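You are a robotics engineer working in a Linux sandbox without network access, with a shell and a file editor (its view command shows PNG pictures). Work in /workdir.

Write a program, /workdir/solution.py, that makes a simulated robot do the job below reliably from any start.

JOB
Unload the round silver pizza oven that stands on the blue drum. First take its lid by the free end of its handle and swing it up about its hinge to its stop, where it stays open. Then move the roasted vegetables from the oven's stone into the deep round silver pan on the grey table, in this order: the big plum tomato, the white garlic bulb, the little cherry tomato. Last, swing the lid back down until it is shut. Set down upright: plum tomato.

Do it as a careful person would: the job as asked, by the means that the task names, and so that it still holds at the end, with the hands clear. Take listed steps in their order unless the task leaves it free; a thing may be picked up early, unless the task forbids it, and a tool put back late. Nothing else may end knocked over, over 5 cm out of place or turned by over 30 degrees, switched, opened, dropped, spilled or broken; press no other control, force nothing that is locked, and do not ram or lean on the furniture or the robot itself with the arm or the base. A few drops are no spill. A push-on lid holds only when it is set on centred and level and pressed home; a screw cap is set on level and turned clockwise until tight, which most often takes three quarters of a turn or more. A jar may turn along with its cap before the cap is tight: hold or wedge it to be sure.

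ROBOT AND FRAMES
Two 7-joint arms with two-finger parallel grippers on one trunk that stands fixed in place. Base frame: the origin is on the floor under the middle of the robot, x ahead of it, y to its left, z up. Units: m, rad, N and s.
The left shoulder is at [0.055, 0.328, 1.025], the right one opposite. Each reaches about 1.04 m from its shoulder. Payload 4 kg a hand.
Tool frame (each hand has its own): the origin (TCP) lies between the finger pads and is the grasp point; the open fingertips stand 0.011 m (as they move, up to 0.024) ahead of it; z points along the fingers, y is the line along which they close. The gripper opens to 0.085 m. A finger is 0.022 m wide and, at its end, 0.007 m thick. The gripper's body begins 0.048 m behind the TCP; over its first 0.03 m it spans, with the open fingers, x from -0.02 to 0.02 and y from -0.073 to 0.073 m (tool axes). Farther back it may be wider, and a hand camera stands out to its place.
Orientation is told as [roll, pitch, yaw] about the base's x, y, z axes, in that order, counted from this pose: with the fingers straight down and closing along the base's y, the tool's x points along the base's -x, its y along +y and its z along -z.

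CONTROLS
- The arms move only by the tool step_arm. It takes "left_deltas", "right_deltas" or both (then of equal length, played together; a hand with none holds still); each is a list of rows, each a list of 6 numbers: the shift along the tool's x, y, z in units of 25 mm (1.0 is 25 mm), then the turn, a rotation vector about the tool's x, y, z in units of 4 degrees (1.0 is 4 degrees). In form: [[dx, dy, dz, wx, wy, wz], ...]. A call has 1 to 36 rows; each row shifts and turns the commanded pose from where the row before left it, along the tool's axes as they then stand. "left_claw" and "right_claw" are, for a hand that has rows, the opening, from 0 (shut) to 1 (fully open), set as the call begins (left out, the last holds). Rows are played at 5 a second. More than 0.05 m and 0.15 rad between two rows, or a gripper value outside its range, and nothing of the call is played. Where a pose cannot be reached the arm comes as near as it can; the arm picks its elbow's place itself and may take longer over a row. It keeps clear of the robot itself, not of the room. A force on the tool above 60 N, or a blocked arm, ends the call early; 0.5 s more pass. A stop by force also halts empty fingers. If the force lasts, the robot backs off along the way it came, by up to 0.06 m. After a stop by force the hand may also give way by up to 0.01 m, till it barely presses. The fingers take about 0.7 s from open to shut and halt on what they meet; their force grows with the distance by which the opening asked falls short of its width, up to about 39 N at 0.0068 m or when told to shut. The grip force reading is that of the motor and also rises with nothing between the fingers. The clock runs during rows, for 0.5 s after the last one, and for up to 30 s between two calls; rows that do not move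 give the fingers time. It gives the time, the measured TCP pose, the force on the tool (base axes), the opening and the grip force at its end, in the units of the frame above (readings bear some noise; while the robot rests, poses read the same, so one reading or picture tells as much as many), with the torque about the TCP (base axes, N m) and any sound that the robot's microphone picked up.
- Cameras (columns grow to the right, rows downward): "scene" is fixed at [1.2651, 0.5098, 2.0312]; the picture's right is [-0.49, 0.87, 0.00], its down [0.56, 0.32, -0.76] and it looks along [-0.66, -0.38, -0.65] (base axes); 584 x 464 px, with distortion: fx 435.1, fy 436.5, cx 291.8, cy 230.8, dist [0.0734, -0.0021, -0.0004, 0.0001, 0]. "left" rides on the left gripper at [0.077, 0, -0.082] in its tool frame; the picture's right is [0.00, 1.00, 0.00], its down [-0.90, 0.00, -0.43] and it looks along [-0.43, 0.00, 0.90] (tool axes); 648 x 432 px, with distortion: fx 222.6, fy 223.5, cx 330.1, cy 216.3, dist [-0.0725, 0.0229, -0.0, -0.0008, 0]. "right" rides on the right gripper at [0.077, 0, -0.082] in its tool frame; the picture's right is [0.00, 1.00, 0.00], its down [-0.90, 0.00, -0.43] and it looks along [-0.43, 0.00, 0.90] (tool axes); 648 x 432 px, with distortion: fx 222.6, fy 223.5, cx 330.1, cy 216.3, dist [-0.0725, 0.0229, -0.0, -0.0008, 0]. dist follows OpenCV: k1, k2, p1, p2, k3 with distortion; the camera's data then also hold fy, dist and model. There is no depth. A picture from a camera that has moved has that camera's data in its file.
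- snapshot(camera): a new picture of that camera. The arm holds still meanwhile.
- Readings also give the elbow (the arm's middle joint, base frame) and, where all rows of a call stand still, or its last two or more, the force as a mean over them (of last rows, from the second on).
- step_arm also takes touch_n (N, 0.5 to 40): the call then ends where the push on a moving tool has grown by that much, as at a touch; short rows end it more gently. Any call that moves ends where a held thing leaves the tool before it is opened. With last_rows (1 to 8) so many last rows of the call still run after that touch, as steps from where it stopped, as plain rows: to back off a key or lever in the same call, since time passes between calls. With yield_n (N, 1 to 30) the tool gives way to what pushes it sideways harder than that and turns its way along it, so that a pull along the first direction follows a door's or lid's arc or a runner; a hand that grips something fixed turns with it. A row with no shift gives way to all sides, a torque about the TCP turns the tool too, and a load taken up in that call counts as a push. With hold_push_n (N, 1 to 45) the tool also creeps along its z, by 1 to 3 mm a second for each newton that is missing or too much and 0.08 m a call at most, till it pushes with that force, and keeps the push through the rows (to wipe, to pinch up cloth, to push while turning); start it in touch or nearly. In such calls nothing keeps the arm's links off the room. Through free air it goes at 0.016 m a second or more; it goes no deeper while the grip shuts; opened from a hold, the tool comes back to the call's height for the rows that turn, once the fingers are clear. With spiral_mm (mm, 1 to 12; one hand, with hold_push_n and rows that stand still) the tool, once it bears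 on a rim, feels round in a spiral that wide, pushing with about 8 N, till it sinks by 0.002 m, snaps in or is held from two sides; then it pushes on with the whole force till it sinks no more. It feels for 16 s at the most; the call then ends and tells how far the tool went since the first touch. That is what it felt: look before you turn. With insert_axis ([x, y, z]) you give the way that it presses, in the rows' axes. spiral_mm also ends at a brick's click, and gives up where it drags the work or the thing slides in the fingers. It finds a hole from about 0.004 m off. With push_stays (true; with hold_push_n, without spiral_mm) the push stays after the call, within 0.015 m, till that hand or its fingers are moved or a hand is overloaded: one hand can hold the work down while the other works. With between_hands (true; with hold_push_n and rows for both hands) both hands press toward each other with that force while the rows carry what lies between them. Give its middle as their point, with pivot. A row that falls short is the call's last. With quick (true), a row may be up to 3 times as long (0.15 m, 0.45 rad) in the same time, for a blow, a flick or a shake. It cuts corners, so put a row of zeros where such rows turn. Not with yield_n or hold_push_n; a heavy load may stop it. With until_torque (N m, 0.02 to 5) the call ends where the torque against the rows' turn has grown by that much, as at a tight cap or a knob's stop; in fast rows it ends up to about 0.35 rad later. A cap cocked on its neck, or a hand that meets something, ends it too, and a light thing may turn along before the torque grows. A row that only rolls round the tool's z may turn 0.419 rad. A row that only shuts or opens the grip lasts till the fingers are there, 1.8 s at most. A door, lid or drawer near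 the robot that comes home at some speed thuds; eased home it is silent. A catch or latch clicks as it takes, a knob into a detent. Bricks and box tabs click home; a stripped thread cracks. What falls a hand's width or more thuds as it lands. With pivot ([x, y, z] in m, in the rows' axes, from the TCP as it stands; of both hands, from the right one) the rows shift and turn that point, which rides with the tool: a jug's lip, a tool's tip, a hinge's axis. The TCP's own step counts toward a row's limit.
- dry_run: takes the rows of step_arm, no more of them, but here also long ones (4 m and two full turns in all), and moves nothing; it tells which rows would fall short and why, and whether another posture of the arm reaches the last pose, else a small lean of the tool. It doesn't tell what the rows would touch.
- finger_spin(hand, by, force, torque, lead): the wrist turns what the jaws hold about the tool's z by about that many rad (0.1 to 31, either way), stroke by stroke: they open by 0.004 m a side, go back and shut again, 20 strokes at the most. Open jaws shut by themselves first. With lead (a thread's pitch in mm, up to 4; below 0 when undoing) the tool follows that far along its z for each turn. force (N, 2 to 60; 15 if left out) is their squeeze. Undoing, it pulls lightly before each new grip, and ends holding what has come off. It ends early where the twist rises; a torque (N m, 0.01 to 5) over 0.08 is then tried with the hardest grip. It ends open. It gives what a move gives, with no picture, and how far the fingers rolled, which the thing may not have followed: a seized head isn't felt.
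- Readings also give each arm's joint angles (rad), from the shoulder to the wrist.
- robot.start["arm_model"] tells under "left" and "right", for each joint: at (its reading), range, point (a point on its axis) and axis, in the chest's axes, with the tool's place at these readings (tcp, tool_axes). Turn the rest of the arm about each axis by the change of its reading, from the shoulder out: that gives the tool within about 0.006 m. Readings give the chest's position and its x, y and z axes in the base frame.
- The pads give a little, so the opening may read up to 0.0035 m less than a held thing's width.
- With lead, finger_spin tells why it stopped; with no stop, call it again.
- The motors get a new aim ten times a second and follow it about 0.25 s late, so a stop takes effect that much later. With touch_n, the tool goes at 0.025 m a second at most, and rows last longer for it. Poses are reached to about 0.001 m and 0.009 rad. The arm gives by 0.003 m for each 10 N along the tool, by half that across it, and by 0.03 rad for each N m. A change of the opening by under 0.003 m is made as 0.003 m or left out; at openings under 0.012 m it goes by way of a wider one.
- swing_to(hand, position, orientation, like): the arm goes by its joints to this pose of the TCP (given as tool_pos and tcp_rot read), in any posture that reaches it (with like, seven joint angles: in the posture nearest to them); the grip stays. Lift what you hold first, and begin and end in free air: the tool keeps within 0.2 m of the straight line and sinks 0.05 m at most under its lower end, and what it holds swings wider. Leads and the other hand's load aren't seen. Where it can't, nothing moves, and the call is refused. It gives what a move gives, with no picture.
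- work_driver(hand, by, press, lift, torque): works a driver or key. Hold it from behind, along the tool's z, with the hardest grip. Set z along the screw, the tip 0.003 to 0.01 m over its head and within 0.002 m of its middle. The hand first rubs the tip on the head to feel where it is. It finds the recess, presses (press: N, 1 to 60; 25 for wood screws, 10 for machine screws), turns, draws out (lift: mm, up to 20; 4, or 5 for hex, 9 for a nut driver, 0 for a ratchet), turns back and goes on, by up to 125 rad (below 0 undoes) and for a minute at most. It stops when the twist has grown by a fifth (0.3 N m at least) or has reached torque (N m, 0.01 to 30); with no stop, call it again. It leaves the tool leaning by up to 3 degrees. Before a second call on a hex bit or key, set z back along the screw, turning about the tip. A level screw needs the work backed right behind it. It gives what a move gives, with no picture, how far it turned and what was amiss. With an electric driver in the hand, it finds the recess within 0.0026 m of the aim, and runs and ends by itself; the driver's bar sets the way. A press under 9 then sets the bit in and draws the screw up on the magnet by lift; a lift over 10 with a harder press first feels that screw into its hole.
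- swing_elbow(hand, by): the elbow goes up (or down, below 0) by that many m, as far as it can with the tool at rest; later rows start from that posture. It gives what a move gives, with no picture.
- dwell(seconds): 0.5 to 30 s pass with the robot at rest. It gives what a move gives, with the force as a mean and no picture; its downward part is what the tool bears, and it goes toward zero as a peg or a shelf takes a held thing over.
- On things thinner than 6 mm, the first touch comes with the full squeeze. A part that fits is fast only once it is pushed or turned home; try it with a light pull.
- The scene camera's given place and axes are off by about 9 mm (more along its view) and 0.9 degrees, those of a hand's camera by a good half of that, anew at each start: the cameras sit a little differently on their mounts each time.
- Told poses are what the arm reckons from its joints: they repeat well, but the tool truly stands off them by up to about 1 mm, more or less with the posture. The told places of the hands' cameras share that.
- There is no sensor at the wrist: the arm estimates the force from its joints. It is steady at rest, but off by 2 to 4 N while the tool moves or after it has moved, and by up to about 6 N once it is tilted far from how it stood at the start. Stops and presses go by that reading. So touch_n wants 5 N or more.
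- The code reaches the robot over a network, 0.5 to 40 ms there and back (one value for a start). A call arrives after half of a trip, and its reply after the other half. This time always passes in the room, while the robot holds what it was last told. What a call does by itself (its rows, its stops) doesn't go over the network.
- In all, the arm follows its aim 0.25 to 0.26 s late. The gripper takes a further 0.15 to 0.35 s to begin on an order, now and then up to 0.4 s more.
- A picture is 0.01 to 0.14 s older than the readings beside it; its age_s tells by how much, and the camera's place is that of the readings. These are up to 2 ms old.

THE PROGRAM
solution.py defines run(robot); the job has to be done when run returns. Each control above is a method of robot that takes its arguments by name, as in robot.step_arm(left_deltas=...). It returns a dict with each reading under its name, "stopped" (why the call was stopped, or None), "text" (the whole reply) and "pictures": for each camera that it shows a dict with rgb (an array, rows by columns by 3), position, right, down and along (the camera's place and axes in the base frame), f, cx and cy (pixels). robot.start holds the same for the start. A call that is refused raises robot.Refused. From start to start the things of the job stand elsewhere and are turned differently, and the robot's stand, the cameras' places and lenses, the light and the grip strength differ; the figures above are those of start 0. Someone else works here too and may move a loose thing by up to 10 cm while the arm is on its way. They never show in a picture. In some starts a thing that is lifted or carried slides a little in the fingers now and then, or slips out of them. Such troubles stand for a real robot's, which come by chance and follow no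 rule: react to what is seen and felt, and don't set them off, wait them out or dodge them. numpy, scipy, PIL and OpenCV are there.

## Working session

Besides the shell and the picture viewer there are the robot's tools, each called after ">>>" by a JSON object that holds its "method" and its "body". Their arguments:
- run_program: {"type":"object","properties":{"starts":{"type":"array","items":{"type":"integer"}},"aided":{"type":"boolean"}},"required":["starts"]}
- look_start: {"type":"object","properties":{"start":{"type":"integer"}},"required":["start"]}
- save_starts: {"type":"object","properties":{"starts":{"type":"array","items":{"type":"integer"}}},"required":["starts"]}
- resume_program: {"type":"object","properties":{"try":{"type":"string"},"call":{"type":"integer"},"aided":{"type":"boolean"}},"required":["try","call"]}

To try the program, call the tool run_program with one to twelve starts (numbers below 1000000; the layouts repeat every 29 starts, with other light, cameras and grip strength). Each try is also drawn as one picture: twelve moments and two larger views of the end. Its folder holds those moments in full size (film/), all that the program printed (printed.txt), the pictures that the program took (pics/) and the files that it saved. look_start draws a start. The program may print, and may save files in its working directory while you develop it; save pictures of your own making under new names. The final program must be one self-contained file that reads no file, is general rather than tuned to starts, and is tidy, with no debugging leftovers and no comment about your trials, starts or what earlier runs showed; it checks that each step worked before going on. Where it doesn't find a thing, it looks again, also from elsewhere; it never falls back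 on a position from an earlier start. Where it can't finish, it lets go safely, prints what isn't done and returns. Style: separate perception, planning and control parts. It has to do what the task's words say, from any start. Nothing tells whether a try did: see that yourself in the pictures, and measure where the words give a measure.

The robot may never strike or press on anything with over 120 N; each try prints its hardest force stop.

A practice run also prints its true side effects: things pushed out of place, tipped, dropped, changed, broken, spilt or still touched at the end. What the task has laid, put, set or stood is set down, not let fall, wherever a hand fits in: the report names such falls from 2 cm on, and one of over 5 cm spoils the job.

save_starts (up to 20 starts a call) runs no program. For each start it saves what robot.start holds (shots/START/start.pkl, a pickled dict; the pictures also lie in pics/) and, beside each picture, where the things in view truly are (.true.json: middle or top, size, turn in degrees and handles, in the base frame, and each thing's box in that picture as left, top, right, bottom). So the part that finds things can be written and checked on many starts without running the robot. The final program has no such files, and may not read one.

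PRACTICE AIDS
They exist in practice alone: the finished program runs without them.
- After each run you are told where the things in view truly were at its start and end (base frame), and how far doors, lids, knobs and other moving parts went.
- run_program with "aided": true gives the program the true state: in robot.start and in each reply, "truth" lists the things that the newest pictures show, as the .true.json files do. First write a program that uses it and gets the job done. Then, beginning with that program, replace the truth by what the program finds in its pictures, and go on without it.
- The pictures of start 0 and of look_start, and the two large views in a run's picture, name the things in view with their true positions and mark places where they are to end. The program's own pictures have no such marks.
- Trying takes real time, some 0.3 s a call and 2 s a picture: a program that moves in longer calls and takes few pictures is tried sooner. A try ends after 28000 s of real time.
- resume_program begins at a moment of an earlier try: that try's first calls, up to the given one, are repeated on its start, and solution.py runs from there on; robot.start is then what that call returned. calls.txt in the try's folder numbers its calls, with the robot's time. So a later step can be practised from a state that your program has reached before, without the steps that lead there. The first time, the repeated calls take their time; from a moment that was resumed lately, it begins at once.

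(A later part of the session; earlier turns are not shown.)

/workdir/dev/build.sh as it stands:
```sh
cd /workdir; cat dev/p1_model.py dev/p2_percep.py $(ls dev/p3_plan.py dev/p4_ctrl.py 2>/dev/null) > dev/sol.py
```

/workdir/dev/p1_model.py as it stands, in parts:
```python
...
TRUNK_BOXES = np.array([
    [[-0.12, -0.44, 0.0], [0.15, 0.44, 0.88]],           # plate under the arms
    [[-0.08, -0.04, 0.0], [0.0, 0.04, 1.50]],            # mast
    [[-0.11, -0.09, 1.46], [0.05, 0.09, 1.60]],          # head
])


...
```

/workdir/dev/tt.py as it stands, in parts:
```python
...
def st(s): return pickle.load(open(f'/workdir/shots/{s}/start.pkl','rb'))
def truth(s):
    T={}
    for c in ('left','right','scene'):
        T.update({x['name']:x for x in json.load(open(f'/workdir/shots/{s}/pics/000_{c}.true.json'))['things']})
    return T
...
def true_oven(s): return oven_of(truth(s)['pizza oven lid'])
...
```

```bash
cd /workdir; cat dev/xlib.py dev/kin.py dev/plan0.py dev/e3.py; cat dev/tt.py dev/t2.py
```

```text
import numpy as np, pickle, json
from scipy.spatial.transform import Rotation as Rot
R0=np.diag([-1.,1,-1])
UP=np.array([0,0,1.])
def unit(v):
    v=np.asarray(v,float); return v/np.linalg.norm(v)
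def rpy2R(r): return Rot.from_euler('xyz',r).as_matrix()@R0
def R2rpy(R): return Rot.from_matrix(R@R0).as_euler('xyz')
def frame(z,y):
    z=unit(z); y=np.asarray(y,float); y=unit(y-z*(y@z)); return np.column_stack([np.cross(y,z),y,z])
def rotv(a,t): return Rot.from_rotvec(unit(a)*t).as_matrix()
class X:
    def __init__(s,robot):
        s.r=robot; s.last=robot.start; s.n=0; s.log=[]
    def pose(s,h): return np.array(s.last[h+'_tool_pos']), rpy2R(s.last[h+'_tcp_rot'])
    def rows(s,h,poses,step=0.035,ang=0.11):
        p,R=s.pose(h); out=[]
        for q,Q in poses:
            q=np.array(q,float)
            rv=Rot.from_matrix(R.T@Q).as_rotvec()
            n=max(1,int(np.ceil(max(np.linalg.norm(q-p)/step,np.linalg.norm(rv)/ang))))
            d=(q-p)/n
            for i in range(n):
                out.append([*(R.T@d/0.025),*(rv/n/np.radians(4))])
                p=p+d; R=R@Rot.from_rotvec(rv/n).as_matrix()
        return [[float(x) for x in r] for r in out]
    def go(s,h,poses,step=0.035,ang=0.11,claw=None,**kw):
        rows=s.rows(h,poses,step,ang)
        for i in range(0,len(rows),36):
            a={h+'_deltas':rows[i:i+36]}
            if claw is not None: a[h+'_claw']=claw
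            s.last=s.r.step_arm(**a,**kw)
            if s.last['stopped']: break
        s.show(h,poses[-1])
        return s.last
    def show(s,h,goal=None):
        p,R=s.pose(h); L=s.last
        e='' if goal is None else f"err {np.round(p-goal[0],4)} {np.linalg.norm(Rot.from_matrix(R.T@goal[1]).as_rotvec()):.3f}"
        print(h,'t',L['time'],'p',p,e,'F',L[h+'_contact_force'],'T',L[h+'_wrist_torque'],'gap',L[h+'_finger_gap'],L[h+'_grasp_force'],'q',L[h+'_joint angles'],'stop',L['stopped'],'pics',list(L.get('pictures',{})))
    def claw(s,h,v,n=1):
        s.last=s.r.step_arm(**{h+'_deltas':[[0]*6]*n,h+'_claw':v}); s.show(h); return s.last
    def snap(s,cam,tag=''):
        r=s.r.snapshot(camera=cam)
        pickle.dump(r,open(f'snap{s.n:02d}_{cam}{tag}.pkl','wb')); s.n+=1
        return r
    def truth(s,r=None):
        t=(r or s.last)['truth']
        if isinstance(t,dict): t=t.get('things',t)
        return {x['name']:x for x in t}
def cam_pose(eye,target,right):
    """tool pose that puts the hand camera at eye looking at target"""
    al=unit(np.array(target)-eye); r=np.array(right,float); r=unit(r-al*(r@al)); dn=np.cross(al,r)
    C=np.column_stack([r,dn,al]); Ct=np.column_stack([[0,1,0],[-0.9025,0,-0.4308],[-0.4308,0,0.9025]])
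    R=Rot.from_matrix(C@Ct.T).as_matrix()
    return np.array(eye)-R@np.array([0.077,0,-0.082]),R
import numpy as np
from scipy.spatial.transform import Rotation as Rot
class Kin:
    def __init__(s,start,h):
        m=start['arm_model'][h]; C=np.array(start['chest axes']).T; c=np.array(start['chest position'])
        s.at=np.array(m['at']); s.lo,s.hi=np.array(m['range']).T
        s.pt=np.array(m['point'])@C.T+c; ax=np.array(m['axis'])@C.T; s.ax=ax/np.linalg.norm(ax,axis=1,keepdims=True)
        s.tcp=C@np.array(m['tcp'])+c; s.R=C@Rot.from_matrix(np.array(m['tool_axes']).T).as_matrix()
        s.K=np.array([np.cross(np.eye(3),a) for a in s.ax]); s.K2=s.K@s.K
    def fk(s,q):
        q=np.atleast_2d(q); n=len(q); d=q-s.at
        R=np.tile(np.eye(3),(n,1,1)); t=np.zeros((n,3)); P=np.empty((n,7,3)); A=np.empty((n,7,3))
        for i in range(7):
            P[:,i]=R@s.pt[i]+t; A[:,i]=R@s.ax[i]
            R=R@(np.eye(3)+np.sin(d[:,i])[:,None,None]*s.K[i]+(1-np.cos(d[:,i]))[:,None,None]*s.K2[i])
            t=P[:,i]-R@s.pt[i]
        return R@s.tcp+t,R@s.R,P,A
    def jac(s,p,P,A): return np.concatenate([np.cross(A,p[:,None]-P),A],2).transpose(0,2,1)
    def ik(s,q,p,R,it=8,m=0.0):
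        q=np.atleast_2d(q).copy()
        for k in range(it):
            a,B,P,A=s.fk(q); J=s.jac(a,P,A)
            e=np.concatenate([p-a,Rot.from_matrix(R@B.transpose(0,2,1)).as_rotvec()],1)
            dq=(J.transpose(0,2,1)@np.linalg.solve(J@J.transpose(0,2,1)+1e-4*np.eye(6),e[...,None]))[...,0]
            dq*=np.minimum(1,0.5/np.maximum(np.abs(dq).max(1),1e-9))[:,None]
            q=np.clip(q+dq,s.lo+m,s.hi-m)
        a,B,P,A=s.fk(q)
        return q,np.linalg.norm(p-a,axis=1)+0.3*np.linalg.norm(Rot.from_matrix(R@B.transpose(0,2,1)).as_rotvec(),axis=1)
HAND=np.array([[0,0,-.11,.046],[0,.042,-.062,.032],[0,-.042,-.062,.032],[0,.055,-.028,.018],[0,-.055,-.028,.018],[0,.048,0,.013],[0,-.048,0,.013],
  [.082,0,-.098,.028],[.066,.025,-.152,.03],[.066,-.025,-.152,.03],[-.04,0,-.10,.03],[0,0,-.16,.044],[0,0,-.21,.044],[0,0,-.26,.055]])
def spheres(K,q):
    p,R,P,A=K.fk(q)
    t=np.array([.25,.5,.75,1.])[None,:,None]
    up=P[:,1,None]+t*(P[:,3]-P[:,1])[:,None]; t=np.array([.2,.4,.6,.8,1.])[None,:,None]; fo=P[:,3,None]+t*(P[:,5]-P[:,3])[:,None]
    C=np.concatenate([up,fo,p[:,None]+HAND[:,:3]@R.transpose(0,2,1)],1)
    return C,np.r_[.06,.05,.06,.07,.06,.055,.045,.05,.06,HAND[:,3]]
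def sbox(X,lo,hi):
    d=np.maximum(np.array(lo)-X,X-np.array(hi)); return np.linalg.norm(np.maximum(d,0),axis=-1)+np.minimum(d.max(-1),0)
def scyl(X,c,r,z0,z1):
    d=np.stack([np.hypot(X[...,0]-c[0],X[...,1]-c[1])-r,np.maximum(z0-X[...,2],X[...,2]-z1)],-1); return np.linalg.norm(np.maximum(d,0),axis=-1)+np.minimum(d.max(-1),0)
def sseg(X,a,b):
    a=np.array(a);d=np.array(b)-a; t=np.clip((X-a)@d/(d@d),0,1); return np.linalg.norm(X-a-t[...,None]*d,axis=-1)
class World:
    def __init__(s,lid):
        c=np.array(lid['centre']); pv=np.array(lid['pivot']); f=c-pv; yaw=np.arctan2(f[1],f[0])-np.radians(126.21)
        s.Rr=rotv(UP,yaw); s.t=np.array([c[0],c[1],0]); s.f=unit([f[0],f[1],0]); s.a=np.cross(s.f,UP); s.pv=pv
        s.c=s.t-0.02*s.f; s.other=None
    def lidR(s,th): return rotv(s.a,th)
    def lidpt(s,f,a,z,th): return s.pv+s.lidR(th)@(f*s.f+a*s.a+(z-s.pv[2])*UP)
    def sdf(s,P,th,handle=True):
        X=(P-s.t)@s.Rr
        D=[sbox(X,(-.17,.26,0),(.37,1.15,.94)),sbox(X,(.35,-.45,0),(.62,1.6,1.09)),sbox(X,(-.11,.66,.9),(.19,1.08,1.24)),X[...,1]+.44,
           scyl(X,(.47,-.156),.095,1,1.29),scyl(X,(.437,.121),.05,1,1.315),scyl(X,(.514,.277),.06,1,1.305),scyl(X,(.453,.377),.04,1,1.16),scyl(P,s.c,.27,0,1.06),scyl(P,s.c,.32,0,.89)]
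        th=np.asarray(th,float).reshape(-1,1); d=P-s.pv; f=d@s.f; z=d[...,2]
        F=f*np.cos(th)+z*np.sin(th); Z=z*np.cos(th)-f*np.sin(th)+s.pv[2]; A=d@s.a
        rz=np.stack([np.hypot(F-.26,A),Z],-1)
        D+=[sseg(rz,(.275,1.06),(.255,1.17))-.005,sseg(rz,(.255,1.17),(.22,1.205)),sseg(rz,(.22,1.205),(0,1.21))]
        if handle: D.append(sseg(np.stack([F,A,Z],-1),(.5,.13,1.055),(.63,.13,1.025))-.013)
        D+=[sbox(P,(-.12,-.44,0),(.15,.44,.88)),scyl(P,(0,0),.04,0,1.5),sbox(P,(-.1,-.1,1.46),(.09,.1,1.62))]
        return np.min(D,0)
    def clear(s,K,q,th,handle=True):
        C,r=spheres(K,q); c=(s.sdf(C,th,handle)-r).min(1)
        c=np.minimum(c,(sseg(C[:,6:],K.pt[0],K.pt[1])-r[6:]-.05).min(1))
        if s.other is not None:
            O,ro=s.other; c=np.minimum(c,(np.linalg.norm(C[:,:,None]-O,axis=-1)-r[:,None]-ro).min((1,2)))
        return c
def lim(K,q): return np.minimum(q-K.lo,K.hi-q).min(-1)
def postures(K,p,R,n,rng):
    q,e=K.ik(rng.uniform(K.lo+.3,K.hi-.3,(n,7)),p,R,30,0.15); return q[e<1e-3]
def route(K,ok,a,b,rng):
    def free(u,v): return ok(np.linspace(u,v,max(2,int(np.abs(u-v).max()/.05)+2))).all()
    if free(a,b): return [a,b]
    T=[([a],[-1]),([b],[-1])]
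    for it in range(3000):
        N,Pa=T[it%2]; M,Pb=T[1-it%2]
        g=rng.uniform(K.lo+.1,K.hi-.1) if it%4>1 else np.clip(a+(b-a)*rng.random()+rng.normal(0,.6,7),K.lo+.1,K.hi-.1)
        i=np.linalg.norm(np.array(N)-g,axis=1).argmin(); d=g-N[i]; g=N[i]+d*min(1,rng.uniform(.2,1)/np.linalg.norm(d))
        if not free(N[i],g): continue
        N.append(g); Pa.append(i); j=np.linalg.norm(np.array(M)-g,axis=1).argmin()
        if free(M[j],g):
            def br(N,P,i):
                o=[]
                while i>=0: o.append(N[i]); i=P[i]
                return o
            path=br(N,Pa,len(N)-1)[::-1]+br(M,Pb,j)
            if it%2: path=path[::-1]
            out=[path[0]]; i=0
            while i<len(path)-1:
                j=next(j for j in range(len(path)-1,i,-1) if j==i+1 or free(path[i],path[j])); out.append(path[j]); i=j
            return out
def swing(x,K,h,path):
    for u,v in zip(path,path[1:]):
        n=int(np.abs(u-v).max()/1.0)+1
        for q in np.linspace(u,v,n+1)[1:]:
            p,R,_,_=K.fk(q); x.last=x.r.swing_to(hand=h,position=p[0].tolist(),orientation=R2rpy(R[0]).tolist(),like=q.tolist())
            print('  swing',np.round(np.array(x.last[h+'_joint angles'])-q,2),x.last['time'],x.last['stopped'])
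def gripR(W,th,roll,pitch,flip):
    u=W.lidR(th)@unit(W.f*np.cos(.227)-UP*np.sin(.227)); y=rotv(u,roll)@W.a
    z=rotv(y,pitch)@(-u); return frame(z,y*flip)
def run(robot):
    x=X(robot); rng=np.random.default_rng(0); h='left'; o='right'
    W=World(x.truth()['pizza oven lid']); K=Kin(robot.start,h); Ko=Kin(robot.start,o)
    C,r=spheres(Ko,Ko.at); W.other=(C[0],r)
    TH=np.radians(np.linspace(0,58,21)); best=None
    for flip in (1,-1):
      for p0 in np.radians([-10,0,10]):
        p1=p0-np.radians(58)
        P=[(W.lidpt(.612,.130,1.028,t),gripR(W,t,0,p0+(p1-p0)*t/TH[-1],flip)) for t in TH]
        pre=(P[0][0]-.08*P[0][1][:,2],P[0][1])
        q=postures(K,*pre,100,rng); q0=q.copy(); sc=np.minimum(W.clear(K,q,0),lim(K,q)*.2)
        for t,(p,R) in zip(TH,P):
            q,e=K.ik(q,p,R,4); sc=np.minimum(sc,np.minimum(W.clear(K,q,t,False),lim(K,q)*.2)); sc[e>1e-3]=-1
        i=sc.argmax(); print(flip,p0,sc[i],q0[i],q[i])
        if best is None or sc[i]>best[0]: best=sc[i],q0[i],P,pre
    _,q0,P,pre=best
    def goq(q,th): swing(x,K,h,route(K,lambda Q:W.clear(K,Q,th)>.015,np.array(x.last[h+'_joint angles']),q,rng))
    goq(q0,0); x.snap(h)
    x.go(h,[P[0]],step=.02); x.claw(h,0); x.snap(h)
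    for k in range(1,21): x.go(h,[P[k]]); print('   lid',x.truth().get('pizza oven lid',{}).get('now'))
    x.snap(h); x.snap('scene'); x.claw(h,1); p,R=x.pose(h); x.go(h,[(p-.1*R[:,2],R)]); x.snap(h); r=x.snap('scene')
    tgt=W.c+[0,0,1.03]+.05*W.f
    for eye in [W.c+.45*W.f+[0,0,1.35],W.c+.3*W.f+[0,0,1.3]-.15*W.a,W.c+.2*W.f+[0,0,1.3],W.c+.3*W.f+.15*W.a+[0,0,1.25],W.c+.45*W.f+[0,0,1.15]]:
        Q=[]
        for ang in np.arange(0,6.28,.52):
            al=unit(tgt-eye); pr=cam_pose(eye,tgt,rotv(al,ang)@unit(np.cross(al,UP))); Q+=list(postures(K,*pr,30,rng))
        Q=np.array(Q)
        if len(Q): Q=Q[W.clear(K,Q,TH[-1])>.03]
        if not len(Q): print('no view'); continue
        goq(Q[np.abs(Q-x.last[h+'_joint angles']).max(1).argmin()],TH[-1]); r=x.snap(h)
    for t in r['truth']: print(t)
import pickle,glob,json,time,sys,numpy as np
from sol import *
np.set_printoptions(precision=3,suppress=True,linewidth=200)
def starts(): return sorted(int(p.split('/')[-1]) for p in glob.glob('/workdir/shots/*'))
def st(s): return pickle.load(open(f'/workdir/shots/{s}/start.pkl','rb'))
def truth(s):
    T={}
    for c in ('left','right','scene'):
        T.update({x['name']:x for x in json.load(open(f'/workdir/shots/{s}/pics/000_{c}.true.json'))['things']})
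    return T
def oven_of(l):
    yaw=np.arctan2(l['axis'][1],l['axis'][0])+np.pi/2; yaw=np.radians(127)+np.round((yaw-np.radians(127))/(np.pi/4))*np.pi/4
    c=np.array(l['pivot'])+0.269*heading(yaw); return Oven(c[0],c[1],yaw)
def true_oven(s): return oven_of(truth(s)['pizza oven lid'])
def wrap(a): return (a+np.pi)%(2*np.pi)-np.pi
def pic(base):
    from PIL import Image
    d=json.load(open(base+'.json')); d['rgb']=np.array(Image.open(base+'.png').convert('RGB')); return d
def draw(v,curves,k=1.0,box=None,text=''):
    from PIL import Image,ImageDraw
    rgb=v.rgb.copy(); rgb[v.hidden>0]=rgb[v.hidden>0]*np.array([1,.6,1])+np.array([0,0,0])
    box=box or (0,0,*v.size); x0,y0,x1,y1=[int(b) for b in box]
    im=Image.fromarray(rgb).crop((x0,y0,x1,y1)).resize((int((x1-x0)*k),int((y1-y0)*k)),Image.BICUBIC); d=ImageDraw.Draw(im)
    for P,col in curves:
        P=np.asarray(P).reshape(-1,3); P=P[v.depth(P)>.02]
        for u,w in (v.project(P)-[x0,y0]+.5)*k: d.rectangle([u-.7,w-.7,u+.7,w+.7],fill=col)
    d.text((3,3),text,fill='yellow'); return im
from cam import sheet
from tt import *
for s in starts():
    S=st(s); o=true_oven(s); t=time.time(); r=spot_oven(View(S['pictures']['scene']))
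    print(s,f'{time.time()-t:.1f}s',' | '.join(f'{sc:.2f} d{flat_distance(c.centre,o.centre)*100:.1f} a{np.degrees(wrap(c.place[2]-o.place[2])):.0f}' for sc,c in r[:3]))
```

```bash
cd /workdir; sh dev/build.sh; time python3 dev/t2.py 2>&1 | tail -70; ls runs runs/*; cat dev/cam.py dev/mont.py
```

```text
0 3.7s 1.26 d1.2 a-1 | 0.84 d1.2 a20 | 0.50 d13.0 a-16
1 3.9s 1.06 d1.6 a0 | 0.61 d1.6 a-22 | 0.37 d12.5 a-69
2 3.4s 0.76 d3.5 a-1 | 0.49 d3.5 a24 | 0.27 d10.9 a-96
3 3.6s 1.14 d2.1 a-1 | 0.70 d2.1 a-25 | 0.29 d10.7 a-72
4 3.6s 1.14 d4.1 a2 | 0.72 d4.1 a-34 | 0.42 d13.2 a-126
5 3.7s 0.87 d1.4 a-4 | 0.73 d1.4 a24 | 0.43 d12.5 a-106
6 2.8s 1.37 d1.7 a-1 | 0.94 d1.7 a26 | 0.33 d55.9 a-103
7 3.5s 1.16 d3.3 a0 | 0.69 d3.3 a-20 | 0.36 d7.1 a-90
8 3.4s 1.49 d1.7 a0 | 1.05 d1.7 a24 | 0.39 d18.6 a105
9 3.1s 0.63 d2.6 a0 | 0.46 d2.6 a-37 | 0.21 d58.1 a144
10 3.1s 1.27 d2.5 a0 | 0.90 d2.5 a-29 | 0.23 d74.2 a-64
11 4.3s 1.17 d0.4 a0 | 0.78 d0.4 a32 | 0.40 d13.7 a149
12 3.4s 1.26 d0.3 a-1 | 0.95 d0.3 a-27 | 0.35 d52.9 a-78
13 2.9s 0.68 d1.4 a0 | 0.51 d1.4 a30 | 0.24 d56.3 a-4
14 3.0s 1.20 d1.2 a0 | 0.79 d1.2 a29 | 0.24 d61.4 a-6
15 3.3s 1.10 d3.4 a0 | 0.68 d3.4 a24 | 0.22 d50.5 a65
16 4.1s 0.97 d3.2 a3 | 0.64 d51.1 a-22 | 0.55 d51.1 a-40
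17 3.3s 1.13 d2.0 a0 | 0.67 d2.0 a-24 | 0.30 d56.7 a-138
18 4.0s 1.26 d2.1 a0 | 0.79 d2.1 a-22 | 0.29 d19.3 a-58
19 2.9s 0.95 d2.0 a-1 | 0.67 d2.0 a33 | 0.21 d127.3 a-140
20 3.6s 0.87 d3.8 a2 | 0.70 d3.8 a26 | 0.35 d137.1 a-151
21 3.4s 0.97 d4.5 a0 | 0.66 d4.5 a-24 | 0.43 d67.3 a-151
22 2.7s 0.79 d1.6 a0 | 0.57 d1.6 a-27 | 0.52 d72.6 a90
23 3.7s 1.16 d2.2 a0 | 0.70 d2.2 a18 | 0.39 d17.0 a-45
24 3.4s 1.09 d2.5 a0 | 0.59 d2.5 a-25 | 0.37 d15.0 a-158
25 3.2s 0.63 d3.2 a0 | 0.44 d3.2 a33 | 0.34 d60.7 a-154
26 3.7s 1.24 d0.9 a-1 | 0.85 d0.9 a26 | 0.42 d147.5 a-106
27 3.7s 1.27 d2.3 a2 | 0.87 d2.3 a20 | 0.47 d150.2 a-115
28 3.9s 1.00 d2.3 a-1 | 0.53 d2.3 a-22 | 0.35 d16.6 a-130
29 4.2s 1.11 d0.7 a-1 | 0.70 d0.7 a27 | 0.38 d140.1 a-174
30 3.4s 1.27 d2.0 a0 | 0.82 d2.0 a21 | 0.39 d14.4 a69
31 3.2s 1.26 d1.1 a0 | 0.80 d1.1 a26 | 0.45 d10.2 a62
32 3.6s 1.33 d1.6 a-1 | 0.87 d1.6 a-24 | 0.36 d117.5 a-68
33 3.4s 1.04 d1.6 a-3 | 0.73 d1.6 a50 | 0.41 d101.0 a149
38 2.7s 1.17 d1.4 a-1 | 0.83 d1.4 a30 | 0.21 d95.2 a74
55 3.9s 1.02 d2.6 a-4 | 0.85 d2.6 a27 | 0.27 d139.1 a113
61 3.8s 1.34 d2.3 a-3 | 0.84 d2.3 a-27 | 0.24 d142.0 a142
67 2.7s 1.24 d1.9 a0 | 0.82 d1.9 a-31 | 0.26 d101.8 a98
84 2.6s 0.88 d0.9 a-1 | 0.62 d0.9 a23 | 0.35 d125.1 a-72
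90 3.2s 1.28 d1.9 a-1 | 0.79 d1.9 a23 | 0.47 d90.6 a-139
96 3.2s 1.21 d3.2 a-3 | 0.83 d3.2 a-25 | 0.46 d105.5 a-156
113 2.4s 1.43 d1.8 a-1 | 0.92 d1.8 a-24 | 0.37 d11.6 a20
119 3.8s 1.01 d2.3 a-1 | 0.63 d2.3 a-25 | 0.32 d182.5 a-72
125 2.5s 0.65 d1.2 a0 | 0.49 d1.2 a35 | 0.32 d95.6 a-93
142 3.5s 0.93 d2.1 a-1 | 0.63 d2.1 a29 | 0.24 d190.0 a0
148 3.9s 1.07 d4.4 a2 | 0.60 d4.4 a23 | 0.26 d180.5 a173
200 3.0s 0.98 d0.9 a0 | 0.65 d0.9 a29 | 0.34 d88.8 a-24
201 2.5s 1.23 d1.1 a-1 | 0.77 d1.1 a23 | 0.51 d52.8 a-176
202 2.8s 0.99 d2.0 a2 | 0.70 d2.0 a-27 | 0.25 d60.7 a-24
203 2.6s 1.23 d4.4 a0 | 0.76 d4.4 a26 | 0.36 d21.4 a-145
204 2.9s 1.20 d2.4 a0 | 0.79 d2.4 a24 | 0.41 d12.4 a-66
205 2.7s 1.18 d1.9 a-1 | 0.76 d1.9 a-24 | 0.40 d8.8 a-80
207 3.4s 0.93 d2.7 a-1 | 0.54 d2.7 a29 | 0.20 d161.8 a-172
208 2.6s 1.31 d0.9 a0 | 0.98 d0.9 a26 | 0.32 d52.4 a-116
209 2.5s 1.10 d3.8 a2 | 0.84 d3.8 a-25 | 0.43 d70.6 a105
210 2.4s 1.09 d1.8 a-3 | 0.80 d1.8 a23 | 0.41 d81.4 a27
211 3.3s 1.19 d4.0 a2 | 0.74 d4.0 a-24 | 0.32 d14.9 a5
213 3.6s 1.07 d3.4 a-1 | 0.70 d3.4 a30 | 0.34 d10.4 a14
214 3.6s 1.18 d1.7 a0 | 0.90 d1.7 a-25 | 0.25 d56.1 a176
215 3.2s 0.99 d4.7 a-1 | 0.64 d4.7 a30 | 0.40 d19.1 a-160
runs:
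003_start0
004_start0
005_start0

runs/003_start0:
calls.txt
film
film.png
pics
printed.txt
snap00_left.pkl
snap01_left.pkl
snap02_left.pkl
snap03_left.pkl
solution.py

runs/004_start0:
calls.txt
film
film.png
log.pkl
pics
printed.txt
solution.py

runs/005_start0:
calls.txt
film
film.png
pics
printed.txt
snap00_left.pkl
snap01_left.pkl
snap02_left.pkl
snap03_scene.pkl
snap04_left.pkl
snap05_scene.pkl
snap06_left.pkl
snap07_left.pkl
snap08_left.pkl
snap09_left.pkl
snap10_left.pkl
solution.py
import numpy as np, json, cv2
from PIL import Image, ImageDraw
class Cam:
    def __init__(s,d):
        s.p=np.array(d['position'],float); A=np.array([d['right'],d['down'],d['along']],float)
        u,_,vt=np.linalg.svd(A); s.R=u@vt
        s.K=np.array([[d['f'],0,d['cx']],[0,d.get('fy',d['f']),d['cy']],[0,0,1]]); s.d=np.array(d.get('dist',[0]*5),float)
        s.rgb=d.get('rgb')
    def proj(s,P):
        c=(np.asarray(P,float)-s.p)@s.R.T
        x=c[...,0]/c[...,2]; y=c[...,1]/c[...,2]; r2=x*x+y*y; k1,k2,p1,p2,k3=s.d
        g=1+k1*r2+k2*r2**2+k3*r2**3
        xd=x*g+2*p1*x*y+p2*(r2+2*x*x); yd=y*g+p1*(r2+2*y*y)+2*p2*x*y
        return np.stack([s.K[0,0]*xd+s.K[0,2],s.K[1,1]*yd+s.K[1,2]],-1)
    def ray(s,uv):
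        uv=np.asarray(uv,float).reshape(-1,1,2)
        n=cv2.undistortPointsIter(uv,s.K,s.d,None,None,(3,50,1e-10)).reshape(-1,2)
        v=np.c_[n,np.ones(len(n))]@s.R
        return v/np.linalg.norm(v,axis=1,keepdims=True)
    def onz(s,uv,z):
        v=s.ray(uv); return s.p+v*((z-s.p[2])/v[:,2])[:,None]
def load(base):
    d=json.load(open(base+'.json')); d['rgb']=np.array(Image.open(base+'.png').convert('RGB')); return Cam(d)
def tri(cams,uvs):
    A=np.zeros((3,3));b=np.zeros(3)
    for c,uv in zip(cams,uvs):
        v=c.ray(uv)[0]; M=np.eye(3)-np.outer(v,v); A+=M; b+=M@c.p
    P=np.linalg.solve(A,b); return P,[np.round(c.proj(P)-uv,1) for c,uv in zip(cams,uvs)]
def zoom(c,box,k=5,curves=(),grid=True):
    x0,y0,x1,y1=box
    im=Image.fromarray(c.rgb).crop(box).resize((int((x1-x0)*k),int((y1-y0)*k)),Image.BICUBIC); d=ImageDraw.Draw(im)
    if grid:
        st=10 if k>=4 else 50
        for x in range((x0//st+1)*st,x1,st): d.line([((x-x0+.5)*k,0),((x-x0+.5)*k,6)],fill='yellow'); d.text(((x-x0+.5)*k-8,8),str(x),fill='yellow')
        for y in range((y0//st+1)*st,y1,st): d.line([(0,(y-y0+.5)*k),(6,(y-y0+.5)*k)],fill='yellow'); d.text((8,(y-y0+.5)*k-5),str(y),fill='yellow')
    for P,col in curves:
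        P=np.atleast_2d(P); z=(P-c.p)@c.R[2]
        uv=(c.proj(P)-[x0,y0]+.5)*k
        for (u,v),zz in zip(uv,z):
            if zz>0.01 and abs(u)<1e4 and abs(v)<1e4: d.ellipse([u-1,v-1,u+1,v+1],fill=col)
    return im
def sheet(ims,cols,out='/tmp/m.png'):
    w=max(i.width for i in ims); h=max(i.height for i in ims)
    W=Image.new('RGB',(w*cols,h*((len(ims)+cols-1)//cols)))
    for k,i in enumerate(ims): W.paste(i,((k%cols)*w,(k//cols)*h))
    W.save(out)
import sys
from PIL import Image
def mont(files,cols,out,scale=1.0):
    ims=[Image.open(f).convert('RGB') for f in files]
    ims=[i.resize((int(i.width*scale),int(i.height*scale)),Image.LANCZOS) for i in ims]
    w=max(i.width for i in ims); h=max(i.height for i in ims)
    W=Image.new('RGB',(w*cols,h*((len(ims)+cols-1)//cols)))
    for k,i in enumerate(ims): W.paste(i,((k%cols)*w,(k//cols)*h))
    W.save(out)
if __name__=='__main__':
    mont(sys.argv[3:],int(sys.argv[1]),'/tmp/m.png',float(sys.argv[2]))
real	3m18.233s
user	3m2.645s
sys	0m13.361s
```

```bash
cd /workdir; ls runs/005_start0/pics; python3 dev/mont.py 3 1.0 $(ls runs/005_start0/pics/*.png | tail -9); cut -c1-400 runs/005_start0/printed.txt | tail -30
```

```text
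000_left.json
000_left.png
000_right.json
000_right.png
000_scene.json
000_scene.png
007_left.json
007_left.png
010_left.json
010_left.png
034_left.json
034_left.png
035_scene.json
035_scene.png
038_left.json
038_left.png
039_scene.json
039_scene.png
041_left.json
041_left.png
044_left.json
044_left.png
046_left.json
046_left.png
049_left.json
049_left.png
052_left.json
052_left.png
   lid 41.4
left t 27.6 p [ 0.6524 -0.0023  1.4568] err [-0.0009  0.0007 -0.0048] 0.020 F [-4.2, -7.7, -13.9] T [0.6, 0.14, 0.76] gap 0.0268 38.7 q [-0.552, 0.71, -1.665, 1.25, 0.49, 0.276, 0.25] stop None pics []
   lid 44.1
left t 28.5 p [ 0.6642 -0.0181  1.4793] err [-0.0011  0.0013 -0.0059] 0.023 F [-3.8, -5.2, -12.5] T [0.81, -0.02, 0.5] gap 0.0268 38.9 q [-0.447, 0.695, -1.614, 1.117, 0.49, 0.353, 0.244] stop None pics []
   lid 47.0
left t 29.9 p [ 0.6767 -0.0349  1.5013] err [-0.0013  0.0018 -0.0063] 0.020 F [-2.9, 3.8, -3.1] T [0.33, 0.01, -0.47] gap 0.0268 38.3 q [-0.325, 0.691, -1.555, 0.97, 0.496, 0.422, 0.262] stop stopped in row 2 (left hand): the arm was blocked (hand on something outside); the commanded pose is now the measured one pics []
   lid 49.9
left t 30.8 p [ 0.6936 -0.0575  1.5269] err [ 0.0023 -0.0026 -0.0021] 0.011 F [-1.7, -0.2, -6.8] T [0.49, -0.11, 0.15] gap 0.0268 38.3 q [-0.159, 0.705, -1.489, 0.768, 0.52, 0.517, 0.286] stop None pics []
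   lid 53.6
left t 31.6 p [ 0.7074 -0.076   1.5457] err [ 0.0022 -0.0021 -0.0035] 0.007 F [1.2, -3.0, -6.5] T [0.48, -0.11, 0.23] gap 0.0268 39.4 q [0.002, 0.728, -1.438, 0.56, 0.546, 0.614, 0.321] stop None pics []
   lid 56.6
left t 32.5 p [ 0.7151 -0.0859  1.5556] err [-0.0047  0.0078 -0.0126] 0.049 F [-12.7, 15.6, -18.1] T [0.78, -0.1, 0.29] gap 0.0268 39.4 q [0.222, 0.757, -1.391, 0.218, 0.588, 0.841, 0.426] stop None pics []
   lid 58.0
left t 34.0 p [ 0.7148 -0.0885  1.5755]  F [-3.2, 3.6, -0.9] T [0.5, -0.11, -0.07] gap 0.0852 0.2 q [0.222, 0.757, -1.405, 0.225, 0.574, 0.773, 0.436] stop None pics []
left t 35.4 p [ 0.6565 -0.0077  1.5687] err [ 0.0002 -0.      0.0004] 0.002 F [-3.8, 2.5, -0.8] T [0.39, -0.04, 0.11] gap 0.0852 0.1 q [-0.325, 0.649, -1.621, 0.815, 0.473, 0.56, 0.29] stop None pics []
  swing [-0.14 -0.16  0.2   0.   -0.35 -0.17  0.26] 38.9 None
  swing [ 0.01 -0.01  0.03 -0.   -0.03 -0.01  0.01] 41.8 None
  swing [ 0.    0.   -0.   -0.01  0.    0.01 -0.  ] 44.8 None
  swing [-0.01  0.   -0.02  0.    0.01 -0.01 -0.  ] 48.2 None
  swing [-0.01  0.01 -0.02  0.    0.03 -0.01 -0.02] 50.6 None
  swing [-0.    0.02 -0.02  0.    0.07 -0.01 -0.06] 52.7 None
{'name': 'pizza oven lid', 'centre': [0.798, -0.417, 1.366], 'handles': [[0.727, -0.102, 1.549]], 'moves': 'turns', 'axis': [0.8, 0.6, 0.0], 'pivot': [0.829, -0.463, 1.073], 'now': 57.8, 'shut_open': [0.0, 58.0]}
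{'name': 'plum tomato', 'centre': [0.743, -0.101, 1.068], 'corners': [[0.765, -0.093, 1.07], [0.738, -0.078, 1.073], [0.721, -0.109, 1.07], [0.748, -0.124, 1.073]], 'top_z': 1.096}
{'name': 'deep pizza pan', 'centre': [0.672, 0.21, 0.92], 'size': [0.36, 0.351, 0.031], 'yaw': -145.0, 'tilt': 0, 'foot_top_z': [0.905, 0.936]}
{'name': 'garlic bulb', 'centre': [0.713, -0.242, 1.07], 'size': [0.056, 0.056, 0.051], 'yaw': 54.0, 'tilt': 0, 'foot_top_z': [1.044, 1.095]}
{'name': 'cherry tomato', 'centre': [0.608, -0.328, 1.058], 'size': [0.03, 0.03, 0.027], 'yaw': 132.0, 'tilt': 0, 'foot_top_z': [1.044, 1.071]}
{'name': 'oven igniter key', 'centre': [0.463, -0.138, 1.026], 'handles': [[0.459, -0.137, 1.026]], 'moves': 'slides', 'axis': [0.88, -0.47, 0.0], 'now': -0.0, 'shut_open': [0.0, 0.003]}
{'name': 'oven thermometer needle', 'centre': [0.453, -0.126, 0.928], 'moves': 'turns', 'axis': [0.83, -0.46, -0.31], 'pivot': [0.466, -0.135, 0.924], 'now': 13.0, 'shut_open': [0.0, 250.0]}
{'name': 'oven gas knob', 'centre': [0.582, -0.611, 0.949], 'handles': [[0.581, -0.612, 0.95]], 'moves': 'turns', 'axis': [-0.31, -0.67, 0.67], 'pivot': [0.595, -0.582, 0.92], 'now': -0.0, 'shut_open': [0.0, 180.0]}
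{'name': 'crumpled paper towel', 'centre': [0.665, -0.518, 0.872], 'corners': [[0.723, -0.501, 0.868], [0.614, -0.485, 0.869], [0.607, -0.536, 0.869], [0.715, -0.552, 0.869]], 'top_z': 0.878, 'own_corners': [[0.614, -0.485, 0.869], [0.607, -0.536, 0.869], [0.715, -0.552, 0.869], [0.723, -0.501, 0.868]], 'lies_open': 0.99}
```

View /tmp/m.png

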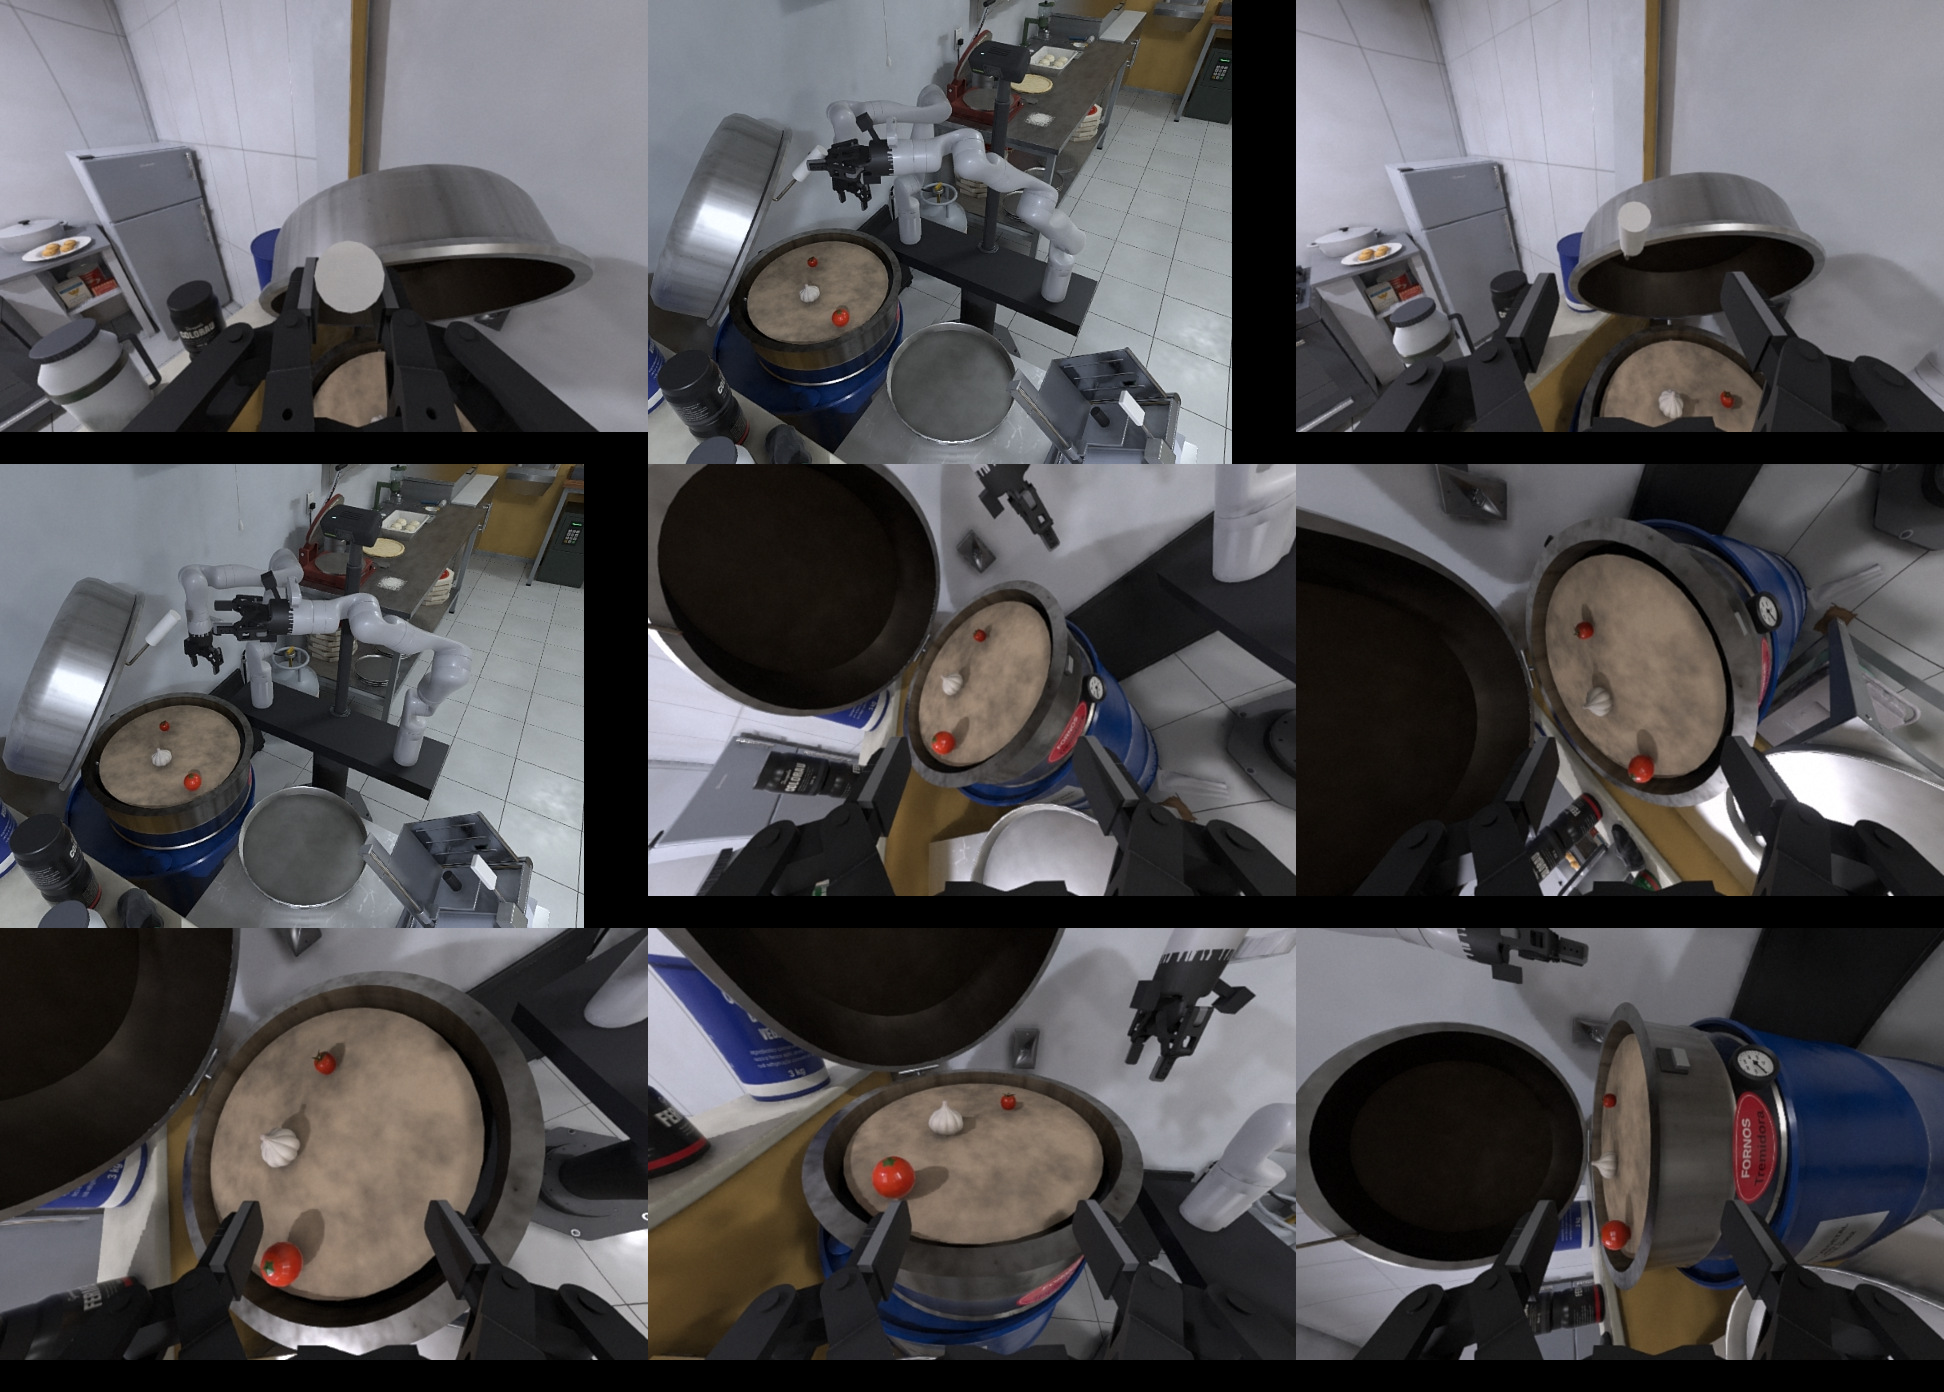

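```bash
cd /workdir; python3 - <<'E'
import re
s=open('dev/p1_model.py').read()
s=s.replace("[[-0.12, -0.44, 0.0], [0.15, 0.44, 0.88]],           # plate under the arms","[[-0.12, -0.44, 0.0], [0.15, 0.44, 0.80]],           # plate under the arms")
s=s.replace("""    [[-0.11, -0.09, 1.46], [0.05, 0.09, 1.60]],          # head
""","""    [[-0.11, -0.09, 1.46], [0.05, 0.09, 1.60]],          # head
    [[-2.00, -2.00, 0.0], [-0.40, 2.00, 3.00]],          # the unseen space behind it
""")
open('dev/p1_model.py','w').write(s)
E
cat > /tmp/a.py <<'E'
import sys; sys.path.insert(0,'/workdir/dev')
from tt import *
S=st(0); m=S['arm_model']['left']
for k,v in m.items(): print(k,np.array(v).round(3).tolist())
print(S['arm_model']['right']['range'])
o=true_oven(0); T=truth(0); h=np.array(T['pizza oven lid']['handles'][0]); print((h-o.centre)@o.axes, T['pizza oven lid'])
print(T['deep pizza pan'])
for s in range(29):
    S=st(s); print(s,S['left_tool_pos'],S['right_tool_pos'],S['left_tcp_rot'],np.round(S['left_joint angles'],1),np.round(S['right_joint angles'],1),S['chest position'])
E
python3 /tmp/a.py
```

```text
at [-1.86, -0.255, -1.455, 1.567, -0.254, 1.603, -2.741]
range [[-3.054, 3.054], [-2.199, 2.199], [-3.054, 3.054], [0.035, 2.531], [-3.054, 3.054], [-2.042, 2.042], [-3.054, 3.054]]
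point [[0.06, 0.33, -0.128], [0.055, 0.328, 0.0], [0.064, 0.276, 0.204], [0.082, 0.219, 0.406], [0.276, 0.295, 0.411], [0.373, 0.336, 0.414], [0.374, 0.336, 0.247]]
axis [[0.0, 0.0, -1.0], [-0.958, -0.285, 0.0], [0.072, -0.242, 0.968], [-0.385, 0.888, 0.251], [0.92, 0.389, 0.033], [-0.39, 0.921, -0.0], [0.0, -0.0, -1.0]]Traceback (most recent call last):
  File "/tmp/a.py", line 4, in <module>
    for k,v in m.items(): print(k,np.array(v).round(3).tolist())
                                  ~~~~~~~~~~~~~~~~~^^^
numpy._core._exceptions._UFuncOutputCastingError: Cannot cast ufunc 'multiply' output from dtype('float64') to dtype('bool') with casting rule 'same_kind'
```

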